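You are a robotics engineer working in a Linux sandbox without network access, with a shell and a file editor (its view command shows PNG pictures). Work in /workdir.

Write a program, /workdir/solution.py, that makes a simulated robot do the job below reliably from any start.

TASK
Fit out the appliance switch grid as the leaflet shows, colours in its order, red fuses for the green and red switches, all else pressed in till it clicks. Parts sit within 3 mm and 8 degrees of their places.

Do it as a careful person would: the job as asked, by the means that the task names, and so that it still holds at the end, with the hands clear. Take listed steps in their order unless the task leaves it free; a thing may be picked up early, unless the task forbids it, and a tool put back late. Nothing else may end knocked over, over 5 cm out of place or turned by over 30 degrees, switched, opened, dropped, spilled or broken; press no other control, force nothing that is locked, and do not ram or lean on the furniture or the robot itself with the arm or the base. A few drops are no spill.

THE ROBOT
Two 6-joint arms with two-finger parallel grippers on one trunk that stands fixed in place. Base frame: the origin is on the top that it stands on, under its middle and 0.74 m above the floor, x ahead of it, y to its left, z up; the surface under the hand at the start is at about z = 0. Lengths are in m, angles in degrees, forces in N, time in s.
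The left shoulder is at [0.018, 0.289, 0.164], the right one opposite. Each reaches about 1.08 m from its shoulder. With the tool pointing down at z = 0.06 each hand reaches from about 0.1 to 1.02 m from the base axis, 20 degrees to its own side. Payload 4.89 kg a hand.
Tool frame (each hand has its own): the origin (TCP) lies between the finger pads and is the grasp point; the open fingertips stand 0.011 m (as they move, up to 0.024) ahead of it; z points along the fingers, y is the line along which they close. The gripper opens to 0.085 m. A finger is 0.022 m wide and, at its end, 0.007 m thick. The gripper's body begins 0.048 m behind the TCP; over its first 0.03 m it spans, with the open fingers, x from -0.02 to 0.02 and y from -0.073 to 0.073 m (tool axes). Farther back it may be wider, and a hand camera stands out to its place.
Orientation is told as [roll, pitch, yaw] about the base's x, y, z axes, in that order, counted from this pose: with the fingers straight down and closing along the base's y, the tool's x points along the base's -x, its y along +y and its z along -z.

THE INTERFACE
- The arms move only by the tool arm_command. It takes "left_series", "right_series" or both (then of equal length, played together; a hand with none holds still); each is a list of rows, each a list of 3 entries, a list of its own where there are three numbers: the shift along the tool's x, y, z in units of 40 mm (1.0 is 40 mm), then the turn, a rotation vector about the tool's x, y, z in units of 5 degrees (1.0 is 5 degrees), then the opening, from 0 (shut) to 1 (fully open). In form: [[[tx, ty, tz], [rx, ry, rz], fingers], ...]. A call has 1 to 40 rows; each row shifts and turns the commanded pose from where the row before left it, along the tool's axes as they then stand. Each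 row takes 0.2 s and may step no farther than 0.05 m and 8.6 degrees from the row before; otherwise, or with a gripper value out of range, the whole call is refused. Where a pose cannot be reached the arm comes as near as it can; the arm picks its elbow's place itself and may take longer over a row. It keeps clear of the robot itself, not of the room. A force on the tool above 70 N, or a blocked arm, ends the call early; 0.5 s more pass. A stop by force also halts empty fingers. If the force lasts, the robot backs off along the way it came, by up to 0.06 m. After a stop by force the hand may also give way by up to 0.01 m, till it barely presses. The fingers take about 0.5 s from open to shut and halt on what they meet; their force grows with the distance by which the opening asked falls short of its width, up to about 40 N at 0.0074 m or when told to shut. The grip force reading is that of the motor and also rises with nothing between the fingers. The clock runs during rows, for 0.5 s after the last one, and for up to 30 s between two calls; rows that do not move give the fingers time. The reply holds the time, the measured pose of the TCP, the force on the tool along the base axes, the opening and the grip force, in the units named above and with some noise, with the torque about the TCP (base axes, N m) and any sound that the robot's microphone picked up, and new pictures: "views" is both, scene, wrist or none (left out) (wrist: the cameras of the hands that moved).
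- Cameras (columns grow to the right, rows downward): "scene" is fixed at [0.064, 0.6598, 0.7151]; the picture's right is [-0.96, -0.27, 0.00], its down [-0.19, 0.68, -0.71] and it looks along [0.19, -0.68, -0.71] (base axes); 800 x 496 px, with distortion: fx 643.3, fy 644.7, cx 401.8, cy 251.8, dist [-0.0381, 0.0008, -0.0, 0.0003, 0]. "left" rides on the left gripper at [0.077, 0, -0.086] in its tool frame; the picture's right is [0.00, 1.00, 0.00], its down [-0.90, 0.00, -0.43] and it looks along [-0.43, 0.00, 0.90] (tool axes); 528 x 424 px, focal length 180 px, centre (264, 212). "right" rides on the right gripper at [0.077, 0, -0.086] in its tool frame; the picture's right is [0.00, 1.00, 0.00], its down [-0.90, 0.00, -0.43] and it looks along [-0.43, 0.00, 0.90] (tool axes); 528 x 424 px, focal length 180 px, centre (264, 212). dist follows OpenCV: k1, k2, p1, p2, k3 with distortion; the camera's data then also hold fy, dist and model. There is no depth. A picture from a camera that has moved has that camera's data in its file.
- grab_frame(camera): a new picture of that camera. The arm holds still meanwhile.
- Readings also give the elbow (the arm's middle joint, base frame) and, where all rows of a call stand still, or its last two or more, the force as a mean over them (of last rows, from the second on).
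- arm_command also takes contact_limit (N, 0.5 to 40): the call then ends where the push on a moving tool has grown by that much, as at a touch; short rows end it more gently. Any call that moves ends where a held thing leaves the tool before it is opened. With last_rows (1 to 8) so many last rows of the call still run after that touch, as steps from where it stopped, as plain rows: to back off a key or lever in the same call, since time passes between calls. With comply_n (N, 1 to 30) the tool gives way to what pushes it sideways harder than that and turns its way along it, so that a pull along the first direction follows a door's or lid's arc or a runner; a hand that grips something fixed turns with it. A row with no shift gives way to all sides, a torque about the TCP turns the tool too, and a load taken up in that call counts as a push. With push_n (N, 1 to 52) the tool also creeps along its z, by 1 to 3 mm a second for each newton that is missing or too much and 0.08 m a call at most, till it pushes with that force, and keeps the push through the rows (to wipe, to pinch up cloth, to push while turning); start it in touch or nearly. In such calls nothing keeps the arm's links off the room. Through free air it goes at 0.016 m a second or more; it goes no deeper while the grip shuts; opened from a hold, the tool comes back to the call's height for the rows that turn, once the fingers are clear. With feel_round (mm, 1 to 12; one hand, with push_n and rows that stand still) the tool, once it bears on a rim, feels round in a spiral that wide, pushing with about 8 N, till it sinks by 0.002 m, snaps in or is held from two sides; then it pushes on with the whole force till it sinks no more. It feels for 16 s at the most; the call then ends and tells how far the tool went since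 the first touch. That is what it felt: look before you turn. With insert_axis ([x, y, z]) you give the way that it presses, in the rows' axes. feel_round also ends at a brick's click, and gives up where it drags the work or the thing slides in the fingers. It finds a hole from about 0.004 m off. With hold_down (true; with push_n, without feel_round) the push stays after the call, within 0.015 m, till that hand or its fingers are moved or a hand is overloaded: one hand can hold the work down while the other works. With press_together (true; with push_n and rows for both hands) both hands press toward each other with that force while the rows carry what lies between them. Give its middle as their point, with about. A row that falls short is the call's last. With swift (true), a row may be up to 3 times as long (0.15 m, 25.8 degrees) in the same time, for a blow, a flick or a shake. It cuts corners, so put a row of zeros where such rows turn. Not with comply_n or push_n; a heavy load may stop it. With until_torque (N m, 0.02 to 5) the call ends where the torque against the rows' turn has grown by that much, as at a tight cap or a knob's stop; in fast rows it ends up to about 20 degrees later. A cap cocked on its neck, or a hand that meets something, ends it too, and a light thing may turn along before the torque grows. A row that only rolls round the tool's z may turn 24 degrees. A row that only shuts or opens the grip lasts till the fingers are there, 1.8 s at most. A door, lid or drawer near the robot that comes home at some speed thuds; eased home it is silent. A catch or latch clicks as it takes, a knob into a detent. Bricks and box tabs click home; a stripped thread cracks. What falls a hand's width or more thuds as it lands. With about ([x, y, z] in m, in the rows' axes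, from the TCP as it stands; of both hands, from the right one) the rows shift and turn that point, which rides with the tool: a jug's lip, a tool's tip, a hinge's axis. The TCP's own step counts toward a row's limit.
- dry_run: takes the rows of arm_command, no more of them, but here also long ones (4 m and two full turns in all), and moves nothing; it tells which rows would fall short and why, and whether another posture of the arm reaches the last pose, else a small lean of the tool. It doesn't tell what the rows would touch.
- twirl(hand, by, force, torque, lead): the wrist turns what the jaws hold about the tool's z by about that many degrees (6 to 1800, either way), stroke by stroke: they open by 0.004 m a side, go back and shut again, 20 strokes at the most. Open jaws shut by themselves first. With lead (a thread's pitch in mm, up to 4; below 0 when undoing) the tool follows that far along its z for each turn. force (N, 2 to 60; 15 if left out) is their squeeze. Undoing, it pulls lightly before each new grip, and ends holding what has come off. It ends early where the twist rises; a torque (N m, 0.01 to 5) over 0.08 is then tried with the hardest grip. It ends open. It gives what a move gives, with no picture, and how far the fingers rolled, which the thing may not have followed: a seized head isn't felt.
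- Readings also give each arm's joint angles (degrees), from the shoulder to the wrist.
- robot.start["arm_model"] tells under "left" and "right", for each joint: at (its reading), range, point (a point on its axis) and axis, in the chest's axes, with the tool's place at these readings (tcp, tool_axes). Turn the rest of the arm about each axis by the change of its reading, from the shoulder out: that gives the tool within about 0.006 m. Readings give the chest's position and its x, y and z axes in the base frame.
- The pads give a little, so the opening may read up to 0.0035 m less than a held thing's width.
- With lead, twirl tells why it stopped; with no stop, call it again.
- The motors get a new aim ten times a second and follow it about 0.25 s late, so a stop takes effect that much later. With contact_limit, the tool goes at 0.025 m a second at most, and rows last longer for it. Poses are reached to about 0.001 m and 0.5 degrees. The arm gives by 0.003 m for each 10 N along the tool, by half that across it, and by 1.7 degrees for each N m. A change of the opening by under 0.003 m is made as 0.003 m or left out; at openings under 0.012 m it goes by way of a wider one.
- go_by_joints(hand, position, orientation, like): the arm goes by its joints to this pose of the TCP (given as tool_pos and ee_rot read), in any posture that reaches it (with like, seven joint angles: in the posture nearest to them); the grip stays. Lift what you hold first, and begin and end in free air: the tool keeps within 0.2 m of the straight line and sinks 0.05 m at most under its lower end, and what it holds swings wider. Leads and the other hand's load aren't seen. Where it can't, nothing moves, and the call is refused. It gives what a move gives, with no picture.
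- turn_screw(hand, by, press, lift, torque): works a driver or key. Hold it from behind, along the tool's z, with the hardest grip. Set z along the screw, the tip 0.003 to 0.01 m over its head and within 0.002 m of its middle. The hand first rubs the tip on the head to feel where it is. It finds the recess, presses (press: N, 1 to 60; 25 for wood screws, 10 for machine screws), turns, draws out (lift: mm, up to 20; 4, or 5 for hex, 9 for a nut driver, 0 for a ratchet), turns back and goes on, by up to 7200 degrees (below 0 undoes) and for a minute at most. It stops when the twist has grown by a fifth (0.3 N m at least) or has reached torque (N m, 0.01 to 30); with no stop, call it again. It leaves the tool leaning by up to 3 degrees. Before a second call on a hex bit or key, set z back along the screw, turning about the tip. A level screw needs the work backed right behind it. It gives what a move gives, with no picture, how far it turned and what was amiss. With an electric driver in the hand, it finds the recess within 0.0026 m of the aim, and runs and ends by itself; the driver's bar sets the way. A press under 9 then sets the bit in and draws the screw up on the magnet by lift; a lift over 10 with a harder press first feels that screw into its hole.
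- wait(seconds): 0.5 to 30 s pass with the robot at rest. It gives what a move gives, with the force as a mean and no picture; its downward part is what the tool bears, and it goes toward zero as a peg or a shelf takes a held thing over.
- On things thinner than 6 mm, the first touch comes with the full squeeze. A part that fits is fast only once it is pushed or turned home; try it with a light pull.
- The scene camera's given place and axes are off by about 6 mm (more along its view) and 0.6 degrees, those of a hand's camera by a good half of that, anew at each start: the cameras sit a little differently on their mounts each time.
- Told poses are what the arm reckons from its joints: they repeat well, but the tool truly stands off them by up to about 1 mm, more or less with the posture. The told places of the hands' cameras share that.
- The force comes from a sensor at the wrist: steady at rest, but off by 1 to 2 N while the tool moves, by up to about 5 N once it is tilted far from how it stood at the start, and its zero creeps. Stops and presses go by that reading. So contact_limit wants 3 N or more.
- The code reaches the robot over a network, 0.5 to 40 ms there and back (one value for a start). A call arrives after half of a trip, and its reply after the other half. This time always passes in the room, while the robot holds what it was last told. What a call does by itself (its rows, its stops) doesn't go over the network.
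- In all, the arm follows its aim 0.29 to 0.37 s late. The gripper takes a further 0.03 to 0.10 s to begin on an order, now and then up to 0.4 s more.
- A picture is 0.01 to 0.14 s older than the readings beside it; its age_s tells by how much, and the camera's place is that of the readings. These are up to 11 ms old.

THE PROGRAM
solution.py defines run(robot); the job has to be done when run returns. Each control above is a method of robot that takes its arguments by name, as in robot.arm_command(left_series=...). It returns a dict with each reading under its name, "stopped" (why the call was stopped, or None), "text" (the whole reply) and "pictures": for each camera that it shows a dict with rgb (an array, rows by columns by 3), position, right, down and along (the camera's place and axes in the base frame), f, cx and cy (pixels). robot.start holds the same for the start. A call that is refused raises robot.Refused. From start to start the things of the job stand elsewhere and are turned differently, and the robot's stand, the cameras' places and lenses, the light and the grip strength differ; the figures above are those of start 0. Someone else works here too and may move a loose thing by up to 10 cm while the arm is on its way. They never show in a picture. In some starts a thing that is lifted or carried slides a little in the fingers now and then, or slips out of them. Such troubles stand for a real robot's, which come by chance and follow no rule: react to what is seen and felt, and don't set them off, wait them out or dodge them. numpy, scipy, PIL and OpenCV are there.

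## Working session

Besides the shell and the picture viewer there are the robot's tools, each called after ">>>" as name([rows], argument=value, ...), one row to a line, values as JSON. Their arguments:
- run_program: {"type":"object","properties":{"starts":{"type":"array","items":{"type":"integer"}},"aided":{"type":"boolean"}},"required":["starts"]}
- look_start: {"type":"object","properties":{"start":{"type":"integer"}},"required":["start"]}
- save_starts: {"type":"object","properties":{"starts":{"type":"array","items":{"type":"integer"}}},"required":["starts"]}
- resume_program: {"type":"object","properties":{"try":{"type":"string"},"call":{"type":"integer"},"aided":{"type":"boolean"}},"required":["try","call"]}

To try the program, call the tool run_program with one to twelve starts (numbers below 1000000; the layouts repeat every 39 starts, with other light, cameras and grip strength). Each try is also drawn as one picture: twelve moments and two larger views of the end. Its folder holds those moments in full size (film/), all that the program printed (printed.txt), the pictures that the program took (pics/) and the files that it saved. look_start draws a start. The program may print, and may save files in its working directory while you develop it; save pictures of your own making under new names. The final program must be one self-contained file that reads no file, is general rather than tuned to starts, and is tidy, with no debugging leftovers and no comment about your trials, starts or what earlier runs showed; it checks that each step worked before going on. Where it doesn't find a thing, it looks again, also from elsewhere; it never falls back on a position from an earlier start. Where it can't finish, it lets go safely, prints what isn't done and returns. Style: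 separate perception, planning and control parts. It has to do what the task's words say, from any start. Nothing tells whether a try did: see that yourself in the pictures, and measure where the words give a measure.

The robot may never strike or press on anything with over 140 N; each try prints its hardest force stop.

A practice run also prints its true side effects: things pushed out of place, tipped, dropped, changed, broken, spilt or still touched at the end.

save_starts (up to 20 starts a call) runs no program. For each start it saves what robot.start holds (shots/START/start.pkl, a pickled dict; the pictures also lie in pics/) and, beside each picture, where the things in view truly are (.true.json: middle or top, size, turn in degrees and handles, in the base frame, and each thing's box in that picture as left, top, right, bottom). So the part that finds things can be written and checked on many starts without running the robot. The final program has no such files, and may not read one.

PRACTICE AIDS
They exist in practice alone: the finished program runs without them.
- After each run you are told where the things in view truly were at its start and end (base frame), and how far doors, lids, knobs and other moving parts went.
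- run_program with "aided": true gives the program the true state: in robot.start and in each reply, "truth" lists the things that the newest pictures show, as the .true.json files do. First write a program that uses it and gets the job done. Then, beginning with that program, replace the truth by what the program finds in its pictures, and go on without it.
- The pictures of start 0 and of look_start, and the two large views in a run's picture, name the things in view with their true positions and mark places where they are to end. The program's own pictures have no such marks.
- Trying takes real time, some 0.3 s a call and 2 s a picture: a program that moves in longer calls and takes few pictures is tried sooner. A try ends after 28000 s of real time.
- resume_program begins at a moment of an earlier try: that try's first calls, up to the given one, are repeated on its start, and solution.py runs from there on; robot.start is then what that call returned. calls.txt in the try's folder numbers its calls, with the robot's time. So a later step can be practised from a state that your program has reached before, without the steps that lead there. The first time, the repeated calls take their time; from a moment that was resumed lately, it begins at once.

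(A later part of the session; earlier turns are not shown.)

```bash
cd /workdir; cat src/g_b_grips.py src/h_control.py
```

```text
# ----------------------------------------------------------------------------
# Planning: grips, handovers and the way into the box
# ----------------------------------------------------------------------------

FINGER_ROOMS = np.array([7, 3.5, 1.5]) * MM
LEANS = np.array([0, 12, -12, 24, -24])
RELEASE = 6 * MM
PICK_BACK, HANDOVER_BACK = 0.07, 0.05
HOVER, HIGH_HOVER = 9 * MM, 0.05
EASY_POSTURE = np.array([15.0, 5.0, 100.0, 100.0, 90.0, 0.0])
MEETING_ZONE, MEETING_ROOM = ((0.2, -0.22, 0.14), (0.42, 0.22, 0.28)), 0.01
DRAG = 0.016


def hand_at(gap):
    return hand_balls(round(min(gap, FULL_GAP) / MM))


def backed(tool, distance):
    return tool @ pose(-distance * Z)


def strain(joints):
    return np.linalg.norm((joints - EASY_POSTURE) * JOINT_WEIGHTS, axis=-1)


def grips_all_round(grips, symmetries):
    """The poses, widths and merits of these grips on each of the part's like sides."""
    poses = symmetries[:, None] @ np.array([grip.pose for grip in grips])
    widths, merits = np.tile([(grip.width, grip.merit) for grip in grips], (len(symmetries), 1)).T
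    return poses.reshape(-1, 4, 4), widths, merits


def plan_seating(world, slot, side, grip):
    """The seat, among those that the part's symmetry allows, that suits this arm and grip; None if none does."""
    handling = slot.kind.handling
    seats = slot.seat @ handling.symmetries
    tools = world.board @ seats @ grip.pose
    upright = tools[:, 2, 2] < -0.9
    if not upright.any():
        return None
    seats, tools, obstacles = seats[upright], tools[upright], world.obstacles()
    joints = joints_for(side, tools)
    rooms = np.min([free_space(side, obstacles, hand_at(grip.width + more)).room(joints) for more in (0, RELEASE)]
                   + [free_space(side, obstacles, hand_at(grip.width)).room(
                       joints_for(side, shifted(tools, (handling.engage + HIGH_HOVER) * Z))) - 0.01], axis=0)
    if rooms.max() < -0.5 * MM:
        return None
    along_row = np.abs(tools[:, :3, 1] @ world.board[:3, 0])
    return seats[np.argmax(np.minimum(rooms, 2 * MM) / MM + 3 * along_row - np.nan_to_num(strain(joints)) / 50
                           - 1000 * (rooms < -0.5 * MM))]


def plan_press(world, slot, effort):
    """The arm and the tool's pose that put the fingertips on the seated part, for the least effort."""
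    gap, level = slot.kind.handling.press
    obstacles, options = world.obstacles(next((p for p in world.loose if world.stands_in(slot, p)), None)), []
    for side, grip in itertools.product(SIDES, top_grips(gap / MM, level / MM)):
        tool = world.board @ slot.seat @ grip.pose
        joints = joints_for(side, shifted(np.array([tool, tool]), np.outer([0.005, 0.05], Z)))
        if free_space(side, obstacles, hand_at(gap)).room(joints).min() > 0:
            options.append((effort(side, joints[1]), side, tool))
    return min(options, key=lambda option: option[0])[1:] if options else None


def plan_meeting(world, giver, held, taken, random):
    """The pose of a part in free air at which one arm can take it from the other; None if there is none."""
    taker, count, obstacles = other_side(giver), 30000, world.airspace()
    poses = pose(random.uniform(*MEETING_ZONE, (count, 3)), Rotation.random(count, random).as_matrix())
    giving, taking = hand_at(held.width + 2 * RELEASE), hand_at(taken.width + 2 * FINGER_ROOMS[0])
    ways = [(giver, held.pose), (taker, taken.pose), (giver, backed(held.pose, HANDOVER_BACK)),
            (taker, backed(taken.pose, HANDOVER_BACK))]
    joints = np.array([joints_for(side, poses @ grip) for side, grip in ways])
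    able = np.flatnonzero(np.all([comfortable(postures) for postures in joints], axis=0))
    for (side, _), postures in zip(ways[2:], joints[2:]):
        flanges = forward(side, postures[able])[1][:, LINK_OF_BALL > FOREARM_LINK][:, ::2]
        able = able[obstacles.distance(flanges, LINK_RADII[-1]) > LINK_SLACK + MEETING_ROOM]
    over_box = np.abs(apply(inverse(world.board), poses[:, :3, 3])[:, :2]).max(axis=1) < 0.11
    costs = strain(joints[0]) + strain(joints[1]) + 300 * poses[:, 2, 3] + 25 * over_box
    for index in able[np.argsort(costs[able])[:60]]:
        give, take, give_back, take_back = joints[:, index]
        spaces = Space(giver, giving, obstacles, take, taking), Space(taker, taking, obstacles, give, giving)
        if all(space.room(back)[0] > MEETING_ROOM and space.room(close, meeting=True)[0] > MEETING_ROOM
               for space, close, back in zip(spaces, (give, take), (give_back, take_back))):
            return poses[index]
    return None


def hands_apart(held, grips):
    """For each of these grips, how near the hand comes to one that holds the part already."""
    holding = placed(held.pose, np.vstack([hand_at(held.width), hand_at(held.width + 2 * RELEASE)]))
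    gaps = []
    for grip in grips:
        hand = np.vstack([hand_at(grip.width), hand_at(grip.width + 2 * FINGER_ROOMS[0])])
        tools = np.array([backed(grip.pose, back) for back in (0, 0.01, 0.025)])
        gaps.append(ball_distance(apply(tools, hand[:, :3]), hand[:, 3], holding[:, :3], holding[:, 3]).min())
    return np.array(gaps)


def plan_handover(world, slot, giver, held, random):
    """A grip by which the other hand can fit the part, and the part's pose for the handover; or None."""
    handling = slot.kind.handling
    grips = [grip for grip in map(Grip, *grips_all_round(handling.fitting, handling.symmetries))
             if grip.pose[:3, 2] @ held.pose[:3, 2] < 0.4]
    gaps = hands_apart(held, grips)
    camera_away = np.array([grip.pose[:3, 0] @ held.pose[:3, 2] for grip in grips])
    merits = np.minimum(gaps, 6 * MM) / MM + [grip.merit for grip in grips] + 3 * camera_away
    suitable = (grips[index] for index in np.argsort(-merits) if gaps[index] > 1.2 * MM
                and plan_seating(world, slot, other_side(giver), grips[index]) is not None)
    for grip in itertools.islice(suitable, 4):
        meeting = plan_meeting(world, giver, held, grip, random)
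        if meeting is not None:
            return grip, meeting
    return None


@dataclass(eq=False)
class Pick:
    """reach: the tool's pose in the part's frame before the fingers shut and turn the part square to them."""
    part: Part
    side: str
    grip: Grip
    reach: np.ndarray
    opening: float
    merit: float


def pick_rooms(obstacles, side, tools, width, opening):
    """The clearance of an arm at each of these tool poses, with the fingers open and shut."""
    hand = np.vstack([hand_at(opening), hand_at(width)])
    rooms = obstacles.distance(apply(tools, hand[:, :3]), hand[:, 3])
    free, space = rooms > -3 * MM, free_space(side, obstacles, hand_at(opening))
    for way, spare in ((tools, 0), (backed(tools, PICK_BACK), 0.008), (shifted(tools, PICK_BACK * Z), 0.008)):
        rooms[free] = np.minimum(rooms[free], space.room(joints_for(side, way[free])) - spare)
    return rooms


def pick_options(world, part, least_room):
    """The ways to take hold of a part, from the best on."""
    handling, obstacles = part.kind.handling, world.obstacles(part)
    poses, widths, merits = grips_all_round(handling.fitting + handling.lifting, handling.symmetries)
    leans = np.array([pose(0.015 * Z, turn(X, lean)) @ pose(-0.015 * Z) for lean in LEANS])
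    downward = np.flatnonzero((part.pose @ poses)[:, 2, 2] < -0.45)
    tools = part.pose @ poses[downward, None] @ leans
    hopes = np.full((len(SIDES), len(FINGER_ROOMS), *tools.shape[:2]), -np.inf)
    for hope, side in zip(hopes, SIDES):
        joints = joints_for(side, tools)
        able = (comfortable(joints) & (tools[..., 2, 2].ravel() < -0.6)).reshape(tools.shape[:2])
        costs = strain(joints).reshape(able.shape) / 25 + np.abs(LEANS) / 2.5 + 15 * tools[..., 2, 2]
        for failed in (tool for failed_side, tool in part.failed_grips if failed_side == side):
            costs += 8 * ((tools[..., :3, :3] * failed[:3, :3]).sum(axis=(2, 3)) > 2.85)
        hope[:, able] = (merits[downward, None] - costs)[able] + 3 * np.log(FINGER_ROOMS / MM)[:, None]
    order = np.argsort(-hopes, axis=None)[:np.isfinite(hopes).sum()]
    waiting = []
    for batch in np.array_split(order, 1 + len(order) // 600):
        arms, rooms, rows, columns = np.unravel_index(batch, hopes.shape)
        own = downward[rows]
        openings = widths[own] + 2 * FINGER_ROOMS[rooms] + np.abs(LEANS)[columns] * 0.5 * MM
        settings = np.column_stack([arms, widths[own], openings])
        for arm, width, opening in np.unique(settings, axis=0):
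            alike, side = np.flatnonzero((settings == (arm, width, opening)).all(axis=1)), SIDES[int(arm)]
            clearances = pick_rooms(obstacles, side, tools[rows[alike], columns[alike]], width, opening)
            waiting += [Pick(part, side, Grip(poses[own[k]], width), poses[own[k]] @ leans[columns[k]], opening,
                             hopes.flat[batch[k]] + crowding(room)) for k, room in zip(alike, clearances)
                        if room > least_room]
        waiting.sort(key=lambda pick: pick.merit)
        while waiting and waiting[-1].merit >= hopes.flat[batch[-1]]:
            yield waiting.pop()
    yield from reversed(waiting)


def crowding(room):
    """What it costs a pick to have so little room."""
    return min(room / MM - 5, 0) + 3 * min(room / MM - 1.5, 0)


def plan_pick(world, part, slot, random, least_room):
    """The best pick that leads to the slot, or else one that at least gets the part out into the open; or None."""
    obstacles, roundabout, dead_ends = world.obstacles(part), None, []
    for pick in itertools.islice(pick_options(world, part, least_room), 200):
        tool, grip = part.pose @ pick.reach, pick.grip
        if any(side == pick.side and near(T, grip.pose, 4 * MM, 10) for side, T in dead_ends):
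            continue
        space = free_space(pick.side, obstacles, hand_at(pick.opening))
        if space.line_room(backed(tool, PICK_BACK), tool) < least_room:
            continue
        if (plan_seating(world, slot, pick.side, grip) is not None
                or plan_handover(world, slot, pick.side, grip, random) is not None):
            return pick
        pick.merit -= 14
        roundabout = roundabout or pick
        dead_ends.append((pick.side, grip.pose))
        if len(dead_ends) == 10:
            break
    return roundabout


def plan_put_down(world, side, bulk):
    """A pose with the tool pointing down from which what it holds can be lowered onto free ground; or None."""
    around, (low, high) = world.around(), world.region()
    spots = grid(*(np.arange(a + 0.04, b - 0.04, 0.025) for a, b in zip(low, high)), [0.0]).reshape(-1, 3)
    nearby = grid(*[np.linspace(-0.05, 0.05, 21)] * 2, [0.0]).reshape(-1, 3)
    spots = spots[np.ptp(around.floor(spots[:, None] + nearby), axis=1) < MM]
    spots[:, 2] = around.floor(spots) + (bulk[:, 2] + bulk[:, 3]).max() + 0.015
    tools = pose(spots[:, None], np.array([tool_axes(yaw) for yaw in range(0, 360, 90)])).reshape(-1, 4, 4)
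    space = free_space(side, world.obstacles(), bulk)
    joints, above = joints_for(side, tools), joints_for(side, shifted(tools, PICK_BACK * Z))
    able = np.flatnonzero(np.minimum(space.room(joints), space.room(above)) > 0.013)
    return tools[able[strain(joints[able]).argmin()]] if len(able) else None


def plan_drag(world, part):
    """For a part that is hemmed in: an arm, the pose of its shut fingers on top, and a shift that frees it; or None."""
    around, skin = world.around(part), apply(part.pose, part.kind.skin)
    halo = skin[:, None] + grid(*[[-DRAG, 0, DRAG]] * 2, [0]).reshape(-1, 3)

    def hindrance(shift):
        way = skin + np.linspace(0.2, 1, 5)[:, None, None] * shift
        blocked, crowded = around.floor(way) > way[..., 2] + 2 * MM, around.floor(halo + shift) > part.pose[2, 3]
        return 20 * blocked.mean() + crowded.mean()

    shift = min((DRAG * turn(Z, angle) @ X for angle in range(0, 360, 30)), key=hindrance)
    place = np.append(part.pose[:2, 3], skin[:, 2].max() + fingertip(0))
    tools, options = pose(place, np.array([tool_axes(yaw) for yaw in range(0, 360, 30)])), []
    for side in SIDES:
        space = free_space(side, world.obstacles(part), hand_at(0))
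        rooms = np.min([space.room(joints_for(side, shifted(tools, way))) for way in (0, shift, PICK_BACK * Z)], axis=0)
        options += [(cost, side, tool) for cost, tool, room in zip(strain(joints_for(side, tools)), tools, rooms)
                    if room > 0]
    return (*min(options, key=lambda option: option[0])[1:], shift) if options else None
# ----------------------------------------------------------------------------
# Control: turning poses into rows, and keeping track of what the arms tell
# ----------------------------------------------------------------------------

ROWS_PER_CALL = 40
ROW_SHIFT, ROW_TURN = 0.04, 5.0
TOUCH, PUSH_STAGE, GIVE = 8, 18, 0.36 * MM


class Trouble(Exception):
    """A step did not come out as planned."""


class Arm:
    def __init__(self, rig, side):
        self.rig, self.side = rig, side
        self.opening = FULL_GAP
        self.aim = None
        self.load = None
        self.grasp = None
        self.width = None

    def read(self, reply):
        roll, pitch, yaw = reply[self.side + "_ee_rot"]
        self.tool = pose(reply[self.side + "_tool_pos"], tool_axes(yaw, pitch, roll))
        self.joints = np.delete(reply[self.side + "_joint angles"], 2)
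        self.gap = reply[self.side + "_finger_gap"]
        self.force = np.array(reply[self.side + "_ft_force"])

    def links(self):
        return np.column_stack([forward(self.side, self.joints)[1][0], LINK_RADII])

    def hand(self):
        return hand_balls(round(min(self.gap, FULL_GAP) / MM))

    def bulk(self):
        """Balls of the hand and of what it holds, in the tool's frame."""
        if self.load is None:
            return self.hand()
        return np.vstack([placed(self.grasp, self.load.kind.balls), self.hand()])

    def fingers(self):
        return moved(finger_solids(self.gap), self.tool)

    def grip(self):
        return Grip(inverse(self.grasp), self.width)

    def holds(self, width):
        """Whether the shut fingers have halted on something of this width."""
        return -3.8 * MM < self.gap - width < 1.5 * MM

    def rows(self, poses):
        """Rows that lead the commanded pose through these poses."""
        steps = inverse(np.array([self.aim, *poses[:-1]])) @ np.array(poses)
        turns = Rotation.from_matrix(steps[:, :3, :3]).as_rotvec(degrees=True)
        return [[list(step[:3, 3] / ROW_SHIFT), list(spin / ROW_TURN), min(self.opening / FULL_GAP, 1.0)]
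                for step, spin in zip(steps, turns)]

    def play(self, poses, picture=False, rehearse=False, **options):
        """Runs through the poses, one a row. Returns the last reply; a stop ends the run."""
        for first in range(0, len(poses), ROWS_PER_CALL):
            part = poses[first:first + ROWS_PER_CALL]
            series = {self.side + "_series": self.rows(part)}
            if rehearse and "fall short" in self.rig.robot.dry_run(**series)["text"]:
                raise Trouble("the arm cannot follow the way")
            if picture and first + ROWS_PER_CALL >= len(poses):
                options["views"] = "wrist"
            reply = self.rig.robot.arm_command(**series, **options)
            self.rig.read(reply)
            on_aim = near(part[-1], self.tool, 1.2 * MM, 0.7) and not reply["stopped"] and "push_n" not in options
            self.aim = blend(part[-1], self.tool, 3)[0] if on_aim else self.tool
            if reply["stopped"]:
                break
        return reply

    def follow(self, postures, picture=False):
        """Moves the joints straight from one posture to the next."""
        poses, start = [], self.joints
        for goal in postures:
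            share = np.linspace(0, 1, 60)
            tools = forward(self.side, start + share[:, None] * (goal - start))[0]
            effort = np.cumsum([0] + [max(d / 0.04, a / 7.5) + 1e-6 for d, a in map(difference, tools, tools[1:])])
            eased = np.linspace(-0.5, effort[-1] + 0.5, math.ceil(effort[-1]) + 2)[1:]
            poses += list(forward(self.side, start + np.interp(eased, effort, share)[:, None] * (goal - start))[0])
            poses.append(poses[-1])
            start = goal
        self._expect(self.play(poses + poses[-1:], picture, rehearse=True), poses[-1])

    def line(self, goal, step=0.02, picture=False, **options):
        """Moves the tool straight to a pose and lets it settle there."""
        distance, angle = difference(self.aim, goal)
        poses = list(blend(self.aim, goal, max(1, math.ceil(distance / step), math.ceil(angle / 6))))
        return self.play(poses + [goal] * (1 + picture), picture, **options)

    def move(self, goal, step=0.02, picture=False, **options):
        self._expect(self.line(goal, step, picture, **options), goal)

    def feel(self, goal, slow=0.012):
        """Moves straight to a pose, slowly at the last, and stops at a touch. Returns the distance that is left."""
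        distance = difference(self.aim, goal)[0]
        way = blend(self.aim, goal, max(1, round(distance / MM)))
        coarse = max(len(way) - round(slow / MM), 0)
        self.play([*way[4:coarse:5], *way[coarse + 1:-1:2], goal], contact_limit=TOUCH)
        return difference(self.tool, goal)[0]

    def push_down(self, force, **options):
        """Pushes ever harder, up to this force or till a click, and takes the load off again.

        Returns the tool's pose under the load."""
        clicks = self.rig.clicks
        for stage in np.linspace(0, force, 1 + math.ceil(force / PUSH_STAGE))[1:]:
            reply = self.play([self.aim] * 5, push_n=float(stage), insert_axis=list(-self.aim[2, :3]), **options)
            if reply["stopped"] or self.rig.clicks > clicks:
                break
        loaded = self.tool
        if self.force[2] > 3:
            self.line(shifted(self.aim, GIVE * self.force[2] * Z), step=0.006)
        return loaded

    def set_gap(self, gap):
        self.opening = gap
        self.play([self.aim])

    def release(self, room):
        self.load = None
        self.set_gap(self.gap + room)

    def _expect(self, reply, goal):
        if reply["stopped"] or not near(self.tool, goal, 4 * MM, 2.5):
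            raise Trouble(reply["stopped"] or "the arm fell short")


class Rig:
    """Both arms and their cameras."""

    def __init__(self, robot):
        self.robot = robot
        self.arms = {side: Arm(self, side) for side in SIDES}
        self.lenses = {side: Lens() for side in SIDES}
        self.random = np.random.default_rng(0)
        self.view = None
        self.clicks = 0
        self.read(robot.start)
        for arm in self.arms.values():
            arm.aim = arm.tool

    def read(self, reply):
        for arm in self.arms.values():
            arm.read(reply)
        self.clicks += any(line.startswith("heard") and "snap" in line for line in reply.get("text", "").splitlines())
        for side in set(SIDES) & set(reply["pictures"]):
            own, other = self.arms[side], self.arms[other_side(side)]
            robot = [MAST, own.links()[:-3], other.links(), placed(other.tool, other.hand())]
            self.view = View(reply["pictures"][side], side, self.lenses[side], own.hand()[:-2], np.vstack(robot))

    def snapshot(self, side):
        self.read(self.robot.grab_frame(camera=side))
        return self.view

    def travel(self, side, joints, obstacles, picture=False, park=True):
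        """Takes one arm to a posture by a free route, with the other arm parked first."""
        arm, other = self.arms[side], self.arms[other_side(side)]
        if park and np.abs(other.joints - PARKED).max() > 3:
            self.travel(other.side, PARKED, obstacles, park=False)
        route = Space(side, arm.bulk(), obstacles, other.joints, other.bulk()).route(arm.joints, joints, self.random)
        if route is None:
            raise Trouble("there is no free way")
        arm.follow(route, picture)
        return self.view

    def go(self, arm, tool, obstacles, **options):
        joints = joints_for(arm.side, tool)
        if not comfortable(joints)[0]:
            raise Trouble("the place is out of reach")
        return self.travel(arm.side, joints[0], obstacles, **options)

    def tour(self, stations, obstacles):
        """Takes a picture at each of these sides and postures, in a short order."""
        views, stations = [], list(stations)
        while stations:
            side, joints = stations.pop(np.argmin([self.effort(*station) for station in stations]))
            views.append(self.travel(side, joints, obstacles, picture=True))
        return views

    def effort(self, side, joints):
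        """A measure of how far the arms have to go till one of them has this posture."""
        changes = np.array([joints - self.arms[side].joints, PARKED - self.arms[other_side(side)].joints])
        return np.linalg.norm(changes * JOINT_WEIGHTS, axis=1) @ (1, 3)
```

```bash
cd /workdir; cat src/i_scout.py src/j_skills.py src/k_job.py
```

```text
# ----------------------------------------------------------------------------
# Control: looking about
# ----------------------------------------------------------------------------

SAFE_HEIGHT, NEARBY = 0.38, 0.13
UNSEEN = Obstacles([(pose((0.6, 0, 0.135)), (0.33, 0.9, 0.135))])
BOX_CORNERS = grid([-0.05, 0.05], [-0.05, 0.05], [0.05]).reshape(-1, 3)


def overlook(rig):
    """Finds the board, the leaflet and the clutter from high up. Returns the world and the views."""
    for arm in rig.arms.values():
        arm.move(shifted(arm.aim, (SAFE_HEIGHT - arm.aim[2, 3]) * Z))
    views = []
    for shift in ((0, 0, 0), (-0.04, -0.04, 0.03), (0.04, 0.04, 0.06)):
        views += rig.tour(overview_stations(np.array(shift)), UNSEEN)
        board, board_share = find_board(views)
        leaflet, leaflet_share = find_leaflet(views, board)
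        if min(board_share, leaflet_share) > 0.33:
            balance_white(views, leaflet)
            return World(board, leaflet, find_cloth(views)), views
    raise Trouble("the box or the leaflet is not to be seen")


def looking_spaces(rig, world):
    return {side: free_space(side, world.airspace(), arm.bulk()) for side, arm in rig.arms.items()}


def look_over(rig, world, low, high, count=4):
    """Fresh views of the table between two corners."""
    return rig.tour(survey_stations(looking_spaces(rig, world), low, high, count), world.airspace())


def survey(rig, world, overviews):
    """Looks closely at all the table, and fixes the cameras' mounts, the board and the leaflet. Returns the views."""
    spaces = looking_spaces(rig, world)
    stations = [station for space in spaces.values() for station in calibration_stations(space, world.board)]
    stations += survey_stations(spaces, *world.region(), known=[forward(*station)[0][0] for station in stations])
    views = rig.tour(stations, world.airspace())
    of_box = [view for view in overviews + views if view.sees(apply(world.board, BOX_CORNERS)).sum() >= 3
              and np.linalg.norm(view.eye - world.board[:3, 3]) < 0.45]
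    world.board = levelled(calibrate(Shape(FIRM_SOLIDS, 5 * MM), of_box, world.board))
    card = Shape(leaflet_solids(), 8 * MM)
    world.leaflet = levelled(refine(card, overviews + views, world.leaflet[None], firmness(LEVEL))[0])
    world.cloth = find_cloth(overviews + views)
    return views


def read_leaflet(rig, world, views):
    """The order of the colours, from more views of the drawing if these do not tell."""
    drawing = apply(world.leaflet, np.mean(DRAWN_SWITCHES) * MM * Y)[:2]
    for reach in (0.04, 0.06, 0.09):
        order = read_order(views, world.leaflet)
        if order is not None:
            return order
        views = look_over(rig, world, drawing - reach, drawing + reach / 2, 6)
    raise Trouble("the leaflet's colours cannot be read")


def regain_board(rig, world):
    """Finds the board anew after a view did not show it in its place."""
    views = look_over(rig, world, world.board[:2, 3] - NEARBY, world.board[:2, 3] + NEARBY, 3)
    if world.follow_board(views, []) is None or world.board_share < CONVINCING:
        world.board = find_board(views)[0]
        if world.follow_board(views, []) is None:
            raise Trouble("the box is not to be seen")


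def seek(rig, world, part):
    """Looks for a lost part: where it was last, then all over the table, then beyond."""
    areas = [world.region(), world.region(0.15)]
    if part.pose is not None and part.losses < 3:
        areas.insert(0, np.clip([part.pose[:2, 3] - NEARBY, part.pose[:2, 3] + NEARBY], *world.region(0.15)))
    part.sought = True
    for low, high in areas:
        views = look_over(rig, world, low, high)
        if views:
            world.update(views, low, high, on_box=part.pose is not None)
        if part not in world.lost:
            return
# ----------------------------------------------------------------------------
# Control: taking, handing over and fitting a part
# ----------------------------------------------------------------------------

RESTING = np.array([2 * MM, 2 * MM, 0.4 * MM, 1.0, 1.0, 6.0])
HELD = np.array([0.6 * MM, 0.4 * MM, 0.6 * MM, 0.3, 0.5, 0.3])
HELD_BY_OTHER = np.array([1.0 * MM] * 3 + [0.7] * 3)
IN_SEAT = np.array([0.5 * MM, 0.5 * MM, 3 * MM, 2.0, 2.0, 2.0])
FAINT = 0.18
PRESS_FORCE = 50


class Hands:
    def __init__(self, rig, world):
        self.rig, self.world = rig, world

    def go(self, arm, tool, **options):
        return self.rig.go(arm, tool, self.world.airspace(), **options)

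    def pick_up(self, pick):
        """Returns the arm, holding the part in free air."""
        arm, part, world = self.rig.arms[pick.side], pick.part, self.world
        arm.set_gap(pick.opening)
        view = self.go(arm, backed(part.pose @ pick.reach, PICK_BACK), picture=True)
        seen, share = confirm(part.kind, [view], part.pose[None], world.around(part), RESTING)
        if share > DOUBTFUL and near(seen, part.pose, 4 * MM, 15):
            part.pose = seen
        elif len(part.failed_grips) < 2:
            part.failed_grips.append((arm.side, arm.tool))
            world.lose(part)
            raise Trouble(f"the {part.kind.name} is not where it was")
        tool = part.pose @ pick.reach
        arm.line(backed(tool, PICK_BACK - 0.02))
        if not self._take_hold(arm, tool, pick.grip.width, pick.opening, PICK_BACK):
            part.failed_grips.append((arm.side, tool))
            world.lose(part)
            raise Trouble(f"the fingers did not get the {part.kind.name}")
        world.take(part)
        arm.load, arm.width, arm.grasp = part, pick.grip.width, grasp_after(arm.tool, tool, pick.grip)
        arm.move(shifted(arm.aim, PICK_BACK * Z), step=0.012, picture=True)
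        self.measure_grasp(arm)
        return arm

    def _take_hold(self, arm, tool, width, opening, back):
        """Feels its way to a tool pose and shuts the fingers; backs off again unless they get this width."""
        if arm.feel(tool) < 3 * MM:
            arm.set_gap(0)
            if arm.holds(width):
                return True
            arm.set_gap(opening)
        arm.line(backed(tool, back))
        return False

    def measure_grasp(self, arm):
        """Finds in the newest picture how the part sits between the fingers."""
        if not arm.holds(arm.width):
            raise Trouble(f"the {arm.load.kind.name} is out of the grip")
        seen, share = fit_held(arm.load.kind, [self.rig.view], arm.tool @ arm.grasp, arm.tool, arm.fingers(), HELD)
        if share > FAINT:
            arm.grasp = inverse(arm.tool) @ seen

    def hand_over(self, giver, slot):
        """Returns the other arm, holding the part by its top."""
        rig, taker, kind = self.rig, self.rig.arms[other_side(giver.side)], slot.kind
        for _ in range(2):
            plan = plan_handover(self.world, slot, giver.side, giver.grip(), rig.random)
            if plan is None:
                break
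            grip, meeting = plan
            self.go(giver, meeting @ giver.grip().pose, picture=True)
            self.measure_grasp(giver)
            opening = grip.width + 2 * FINGER_ROOMS[0]
            taker.set_gap(opening)
            expected = giver.tool @ giver.grasp
            view = self.go(taker, backed(expected @ grip.pose, HANDOVER_BACK), picture=True, park=False)
            seen, share = fit_held(kind, [view], expected, giver.tool, giver.fingers(), HELD_BY_OTHER)
            if share > FAINT:
                giver.grasp = inverse(giver.tool) @ seen
            if hands_apart(giver.grip(), [grip])[0] < -MM:
                continue
            tool = giver.tool @ giver.grasp @ grip.pose
            taker.line(backed(tool, HANDOVER_BACK - 0.015))
            if self._take_hold(taker, tool, grip.width, opening, HANDOVER_BACK):
                taker.load, taker.width, taker.grasp = giver.load, grip.width, grasp_after(taker.tool, tool, grip)
                giver.release(2 * RELEASE)
                giver.move(backed(giver.aim, HANDOVER_BACK))
                return taker
        raise Trouble(f"the other hand cannot take the {kind.name}")

    def insert(self, arm, slot):
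        """Brings the part down into its slot, pushes it and lets go. Returns whether it clicked."""
        world, part, handling = self.world, arm.load, slot.kind.handling
        seat = plan_seating(world, slot, arm.side, arm.grip())
        if seat is None:
            raise Trouble(f"the {slot.kind.name} cannot go in by this grip")

        def tool_at(board, height):
            return shifted(board @ seat @ inverse(arm.grasp), height * Z)

        def height():
            return (arm.tool @ arm.grasp - board @ seat)[2, 3]

        self.go(arm, tool_at(world.board, handling.engage + HIGH_HOVER), picture=True)
        self.measure_grasp(arm)
        clicks = self.rig.clicks
        for spiral in (3, 4, 6):
            if plan_seating(world, slot, arm.side, arm.grip()) is None:
                break
            arm.move(tool_at(world.board, handling.engage + HOVER), picture=True)
            self.measure_grasp(arm)
            board = world.follow_board([self.rig.view], moved(slot.kind.solids, arm.tool @ arm.grasp) + arm.fingers())
            if board is None:
                break
            arm.line(tool_at(board, handling.engage + HOVER / 2))
            arm.feel(tool_at(board, -MM), slow=HIGH_HOVER)
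            if height() > handling.engage - 3.5 * MM:
                arm.push_down(10, feel_round=spiral)
            if arm.holds(arm.width) and height() < handling.engage - 3.5 * MM:
                if self.rig.clicks == clicks:
                    arm.push_down(handling.push)
                part.pose = board @ seat
                world.loose.append(part)
                arm.release(RELEASE)
                arm.line(shifted(arm.aim, 0.04 * Z), picture=True)
                return self.rig.clicks > clicks
            arm.move(tool_at(board, handling.engage + HOVER + 0.01))
        arm.move(shifted(arm.aim, 0.03 * Z))
        raise Trouble(f"the {slot.kind.name} does not find its way in")

    def press_home(self, slot):
        """Presses the part in the slot with the fingertips. Returns whether it clicked or is all the way down."""
        plan = plan_press(self.world, slot, self.rig.effort)
        if plan is None:
            raise Trouble(f"there is no room to press the {slot.kind.name}")
        arm, tool, board, clicks = self.rig.arms[plan[0]], plan[1], self.world.board, self.rig.clicks
        arm.set_gap(slot.kind.handling.press[0])
        if not near(arm.tool, shifted(tool, 0.04 * Z), 0.02, 10):
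            self.go(arm, shifted(tool, 0.04 * Z), picture=True)
            self.world.follow_board([self.rig.view], [])
            tool = self.world.board @ inverse(board) @ tool
        arm.line(shifted(tool, 0.025 * Z))
        arm.feel(tool, slow=0.03)
        down = (arm.push_down(PRESS_FORCE) - tool)[2, 3] < 0
        if arm.opening > 0:
            arm.release(RELEASE)
        arm.line(shifted(tool, 0.04 * Z), picture=True)
        return down or self.rig.clicks > clicks

    def sits_in(self, slot, part):
        """Whether the newest picture shows the part at its seat."""
        world = self.world
        board = world.follow_board([self.rig.view], moved(part.kind.solids, part.pose))
        seat = (world.board if board is None else board) @ slot.seat
        seen, share = confirm(slot.kind, [self.rig.view.bared()], seat[None], world.around(part), IN_SEAT)
        return share > FAINT and near(seen, seat, 2.5 * MM, 8)

    def put_down(self, arm):
        """Sets what the arm holds on free ground."""
        part, tool = arm.load, plan_put_down(self.world, arm.side, arm.bulk())
        if tool is None:
            raise Trouble("there is no free ground")
        self.go(arm, shifted(tool, 0.04 * Z))
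        arm.feel(shifted(tool, -0.025 * Z), slow=0.03)
        part.pose = arm.tool @ arm.grasp
        arm.release(2 * RELEASE)
        self.world.lose(part)
        arm.move(shifted(arm.aim, PICK_BACK * Z))

    def drag_free(self, part):
        """Draws a part away from what hems it in, with the fingertips on its top."""
        plan = plan_drag(self.world, part)
        if plan is None:
            raise Trouble(f"the {part.kind.name} cannot be reached")
        side, tool, shift = plan
        arm = self.rig.arms[side]
        arm.set_gap(0)
        self.go(arm, shifted(tool, PICK_BACK * Z))
        self.world.lose(part)
        arm.feel(shifted(tool, -2 * MM * Z))
        arm.play(blend(arm.aim, shifted(arm.aim, shift), 8), push_n=6)
        part.pose = shifted(part.pose, shift)
        arm.move(shifted(arm.aim, PICK_BACK * Z))

    def empty(self):
        """Notes what has slipped from the hands, and puts down what has not."""
        for arm in self.rig.arms.values():
            if arm.load is not None and arm.gap < MM:
                arm.load.pose = arm.tool @ arm.grasp
                self.world.lose(arm.load)
                arm.release(2 * RELEASE)
            elif arm.load is not None:
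                self.put_down(arm)


def grasp_after(reached, planned, grip):
    """The part's pose in the tool's frame once the fingers have shut and centred it."""
    return shifted(inverse(grip.pose), (inverse(reached) @ planned)[:3, 3] * (1, 0, 1))
# ----------------------------------------------------------------------------
# The job
# ----------------------------------------------------------------------------

ATTEMPTS = 8


class Job:
    def __init__(self, robot):
        self.rig, self.setbacks = Rig(robot), (Trouble, robot.Refused)
        self.world = self.hands = None

    def prepare(self):
        """Looks over the table and the leaflet. Returns the slots of each step."""
        self.world, overviews = overlook(self.rig)
        self.hands = Hands(self.rig, self.world)
        views = survey(self.rig, self.world, overviews)
        steps = leaflet_steps(read_leaflet(self.rig, self.world, views))
        self.world.expect([slot for step in steps for slot in step])
        self.world.update(views, *self.world.region(), on_box=False)
        return steps

    def do_step(self, slots):
        """Fills these slots, turning to another one whenever one gives trouble."""
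        while not all(slot.done for slot in slots):
            slot = min((slot for slot in slots if not slot.done), key=lambda slot: slot.attempts)
            if slot.attempts == ATTEMPTS:
                raise Trouble(f"the {slot.kind.name} could not be fitted")
            slot.attempts += 1
            try:
                self.hands.empty()
                if self.world.board_share < DOUBTFUL:
                    regain_board(self.rig, self.world)
                self.fill(slot, self.parts_for(slot))
            except self.setbacks as trouble:
                print(f"Trying again: {trouble}")

    def parts_for(self, slot):
        """The loose parts of the slot's kind, after looking for whatever is lost."""
        world = self.world
        for part in list(world.lost):
            needed = part.kind is slot.kind and not any(other.kind is slot.kind for other in world.loose)
            if part in world.lost and (needed or not part.sought):
                seek(self.rig, world, part)
        parts = [part for part in world.loose if part.kind is slot.kind]
        if not parts:
            raise Trouble(f"no {slot.kind.name} is to be seen")
        return parts

    def fill(self, slot, parts):
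        world, hands, handling = self.world, self.hands, slot.kind.handling
        part, clicked = next((part for part in parts if world.stands_in(slot, part)), None), False
        if part is None:
            arm = self.fetch(slot, [part for part in parts if not any(world.stands_in(s, part) for s in world.slots)]
                             or parts)
            part = arm.load
            clicked = hands.insert(arm, slot)
            if not hands.sits_in(slot, part) and handling.press is None:
                world.lose(part)
                raise Trouble(f"the {slot.kind.name} is not in its place")
        if handling.press is not None and not clicked and not hands.press_home(slot):
            part.failed_presses += 1
            world.lose(part)
            raise Trouble(f"the {slot.kind.name} does not click in")
        world.take(part)
        slot.done = True

    def fetch(self, slot, parts):
        """Returns an arm that holds one of these parts by a grip that can fit it."""
        world, random = self.world, self.rig.random
        picks = list(filter(None, (plan_pick(world, part, slot, random, 0.5 * MM) for part in parts)))
        if not picks:
            self.hands.drag_free(parts[slot.attempts % len(parts)])
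            raise Trouble(f"the {slot.kind.name} had to be drawn into the open")
        arm = self.hands.pick_up(max(picks, key=lambda pick: pick.merit))
        if plan_seating(world, slot, arm.side, arm.grip()) is None:
            return self.hands.hand_over(arm, slot)
        return arm

    def finish(self):
        """Lets go of anything that is held, takes the hands clear and tells what is not done."""
        if self.world is None:
            return print("Nothing is fitted.")
        for action in (self.hands.empty, *(functools.partial(self.park, side) for side in SIDES)):
            try:
                action()
            except self.setbacks as trouble:
                print(f"While clearing the hands: {trouble}")
        missing = [slot.kind.name for slot in self.world.slots if not slot.done]
        print("Not fitted: " + ", ".join(missing) if missing else "All is fitted." if self.world.slots else "Nothing is fitted.")

    def park(self, side):
        self.rig.travel(side, PARKED, self.world.airspace(), park=False)


def run(robot):
    job = Job(robot)
    try:
        for step in job.prepare():
            job.do_step(step)
    except job.setbacks as trouble:
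        print(f"Stopping: {trouble}")
    job.finish()
```

```bash
cd /workdir; cat dev/log.py; tail -n 45 runs/019_start92/log.txt | cut -c1-230
```

```text
import pickle, time, traceback
_T0=time.time(); _LOG=open('log.txt','w',buffering=1); _S=dict(call=0,clock=0,pic=0); _VIEWS=[]; _EV=[]
def _log(*a): print(f"[{_S['call']} {_S['clock']:.0f}s {time.time()-_T0:.0f}r p{_S['pic']}]",*a,file=_LOG)
def _n(T): return ' '.join(f'{v:.1f}' for v in np.r_[T[:3,3]*1000,Rotation.from_matrix(T[:3,:3]).as_rotvec(degrees=True)])
def _d(A,B,axes=np.eye(3)):
    e=pose_errors(A,B); return ' '.join(f'{v:.1f}' for v in np.r_[e[:3]@axes*1000,np.degrees(e[3:]@axes)])
_COMMON=('clock','left_','right_','chest','stops so','picture','left joints','right joints')
_read=Rig.read
def _rd(self,reply):
    _read(self,reply); _S['clock']=reply.get('clock',0); _S['rig']=self
    for side in set(SIDES)&set(reply['pictures']):
        self.view.index=_S['pic']=len(_VIEWS); _VIEWS.append(dict(picture=reply['pictures'][side],side=side,joints={k:a.joints for k,a in self.arms.items()},gaps={k:a.gap for k,a in self.arms.items()},tool=self.arms[side].tool))
    extra=[l[:170] for l in reply.get('text','').splitlines() if not l.startswith(_COMMON) and l.strip() and '.png' not in l]
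    extra=[l.replace('the force on the tool changed by as much as was asked','touch').split('; the commanded')[0] for l in extra]
    if extra and _S['call']: _log('   text:',' | '.join(extra))
Rig.read=_rd
def _wrap(owner,name,after,before=None):
    old=owner[name] if isinstance(owner,dict) else getattr(owner,name)
    def new(*a,**k):
        t=time.time(); b=before(*a,**k) if before else None
        r=old(*a,**k)
        try: after(r,b,time.time()-t,*a,**k)
        except Exception: _log('logger',traceback.format_exc()[-300:])
        return r
    if isinstance(owner,dict): owner[name]=new
    else: setattr(owner,name,new)
_G=globals(); _no=lambda *a,**k:None
def _idx(views): return [getattr(v,'index',-1) for v in views]
def _fh(r,b,t,kind,views,expected,tool,fingers,freedom):
    _log(f'  fit_held {kind.name} {r[1]:.2f} d',_d(r[0],expected,tool[:3,:3])); _EV.append(('held',kind.name,_idx(views),expected,tool,r[0],r[1]))
_wrap(_G,'fit_held',_fh)
def _cf(r,b,t,kind,views,poses,around,freedom,**k):
    if len(views)==1: _log(f'  confirm {kind.name} {r[1]:.2f} d',_d(r[0],poses[0])); _EV.append(('confirm',kind.name,_idx(views),poses[0],None,r[0],r[1]))
_wrap(_G,'confirm',_cf)
def _fb(r,b,t,w,views,hiding): _log(f'  board {w.board_share:.2f} d','NONE' if r is None else _d(r,b)); _EV.append(('board','',_idx(views),b,None,r,0))
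_wrap(World,'follow_board',_fb,lambda w,*a:w.board)
def _up(r,b,t,w,views,low,high,on_box):
    _log(f'update {len(views)} views {np.round(low,2)} {np.round(high,2)} {t:.0f}s lost',[p.kind.name for p in w.lost],'new',[(p.kind.name,_n(p.pose)) for p in w.loose if p in b and len(b)<10])
    _EV.append(('update','',_idx(views),low,high,[(p.kind.name,p.pose) for p in w.loose],dict(board=w.board,leaflet=w.leaflet,done=[s.done for s in w.slots]))); _S['world']=w
_wrap(World,'update',_up,lambda w,*a,**k:list(w.lost))
def _f(a): return ' '.join(f'{v:.0f}' for v in a.force)
_wrap(Arm,'feel',lambda r,b,t,a,goal,**k:_log('  feel left',_d(a.tool,goal),'F',_f(a)))
_wrap(Arm,'push_down',lambda r,b,t,a,force,**k:_log(f'  push {force} {k or ""} went',_d(r,b),'F',_f(a),f'z {r[2,3]*1000:.1f} {a.tool[2,3]*1000:.1f}'),lambda a,*r,**k:a.tool)
_wrap(Arm,'set_gap',lambda r,b,t,a,gap:_log(f'  shut {a.gap*1000:.1f} F',_f(a)) if gap==0 else None)
_wrap(Hands,'pick_up',_no,lambda h,p:_log(f'PICK {p.part.kind.name} {p.side} at',_n(p.part.pose),f'w {p.grip.width*1000:.1f} open {p.opening*1000:.1f} merit {p.merit:.0f} tilt {np.degrees(np.arccos(min(1,-(p.part.pose@p.reach)[2,2]))):.0f}'))
_wrap(Hands,'hand_over',_no,lambda h,a,s:_log('HANDOVER from',a.side))
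_wrap(Hands,'insert',lambda r,*a:_log('  clicked',r),lambda h,a,s:_log('INSERT',s.kind.name,a.side,_n(s.seat)[:16],'grasp',_n(a.grasp)))
_wrap(Hands,'press_home',lambda r,*a:_log('  pressed',r),lambda h,s:_log('PRESS'))
_wrap(Hands,'put_down',_no,lambda h,a:_log('PUTDOWN',a.side))
_wrap(Hands,'drag_free',_no,lambda h,p:_log('DRAG',_n(p.pose)))
_print=print
def print(*a,**k):
    if 'file' not in k: _log('!!',*a)
    if 'file' in k or not a[0].startswith('Trying'): _print(*a,**k)
_run=run
class _Robot:
    def __init__(s,r): s.r=r
    def __getattr__(s,name):
        f=getattr(s.r,name)
        if name in('arm_command','grab_frame','dry_run'):
            def g(**k): _S['call']+=1; return f(**k)
            return g
        return f
def run(robot):
    try: _run(_Robot(robot))
    except Exception: _log(traceback.format_exc()); _print(traceback.format_exc()[-500:])
    finally:
        w=_S.get('world')
        for v in _VIEWS: v['picture']=dict(v['picture'],rgb=cv2.imencode('.png',v['picture']['rgb'])[1])
        pickle.dump(_VIEWS,open('views.pkl','wb')); pickle.dump(dict(events=_EV,lenses={k:(l.mount,l.gains) for k,l in _S['rig'].lenses.items()},cloth=None if w is None else np.float32(w.cloth)),open('events.pkl','wb'))
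[258 498s 709r p84]   fit_held fuse holder 0.64 d -0.2 -0.5 0.5 0.1 -0.0 0.0
[260 502s 712r p84]   feel left -0.3 -0.1 0.3 0.0 -0.2 0.4 F 1 0 0
[261 503s 714r p84]   shut 29.9 F 1 0 1
[263 505s 717r p84] INSERT fuse holder right 48.0 -14.0 43.0  grasp -0.3 0.0 34.3 127.3 127.3 0.0
[267 514s 728r p85]   fit_held fuse holder 0.75 d -0.2 0.1 0.0 0.0 -0.1 0.0
[268 516s 731r p86]   fit_held fuse holder 0.67 d -0.0 0.2 -0.2 0.0 0.1 0.0
[268 516s 731r p86]   board 0.70 d -0.1 -0.0 -0.2 0.1 0.0 -0.1
[270 519s 742r p86]    text: stopped in row 11 (right hand): touch
[270 519s 742r p86]   feel left 0.1 1.0 14.9 0.3 -0.1 0.1 F 0 0 0
[272 523s 751r p86]    text: heard: snap
[273 524s 755r p86]   push 45  went 0.0 0.1 -13.5 0.2 0.0 -0.0 F 1 3 0 z 77.3 77.0
[275 526s 758r p87]   clicked True
[275 526s 758r p87]   board 0.73 d 0.2 -0.0 -0.3 0.1 0.0 0.0
[275 526s 758r p87]   confirm fuse holder 0.54 d 0.1 0.1 1.0 0.1 0.3 -0.4
[275 526s 759r p87] PICK fuse holder left at 180.0 191.6 20.1 -54.8 10.9 -22.3 w 32.0 open 46.0 merit 34 tilt 20
[280 536s 767r p88]   confirm fuse holder 0.41 d -0.7 2.0 0.0 -0.5 0.0 -0.8
[282 540s 771r p88]   feel left 0.1 -0.5 0.3 0.1 -0.0 0.2 F 1 1 -1
[283 542s 772r p88]   shut 32.3 F 0 1 -0
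[284 544s 776r p89]   fit_held fuse holder 0.47 d -0.9 0.1 1.0 -0.1 -5.6 0.1
[284 544s 776r p89] HANDOVER from left
[286 551s 784r p90]   fit_held fuse holder 0.44 d 0.0 0.1 -0.0 -0.1 0.0 0.0
[289 556s 790r p91]   fit_held fuse holder 0.61 d 0.1 -0.2 -0.1 -0.6 0.1 -0.2
[291 560s 793r p91]   feel left -0.2 0.2 0.1 0.1 0.2 -0.1 F 1 -0 0
[292 562s 795r p91]   shut 30.8 F 0 -0 0
[294 564s 799r p91] INSERT fuse holder right 48.0 -42.0 43.0  grasp -0.1 0.0 34.3 127.3 127.3 0.0
[294 564s 801r p91] !! Trying again: there is no free way
[294 564s 801r p91] PUTDOWN right
[294 564s 803r p91] !! Trying again: there is no free way
[294 564s 803r p91] PUTDOWN right
[294 564s 806r p91] !! Trying again: there is no free way
[294 564s 806r p91] PUTDOWN right
[294 564s 808r p91] !! Trying again: there is no free way
[294 564s 808r p91] PUTDOWN right
[294 564s 810r p91] !! Trying again: there is no free way
[294 564s 810r p91] PUTDOWN right
[294 564s 813r p91] !! Trying again: there is no free way
[294 564s 813r p91] PUTDOWN right
[294 564s 816r p91] !! Trying again: there is no free way
[294 564s 816r p91] PUTDOWN right
[294 564s 818r p91] !! Trying again: there is no free way
[294 564s 818r p91] !! Stopping: the fuse holder could not be fitted
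[294 564s 818r p91] PUTDOWN right
[294 564s 820r p91] !! While clearing the hands: there is no free way
[294 564s 823r p91] !! While clearing the hands: there is no free way
[296 592s 858r p91] !! Not fitted: fuse holder, cover plate, cover plate, brown fuse, red fuse, brown fuse, red fuse, fuse cap, fuse cap, fuse cap, fuse cap, name strip
```

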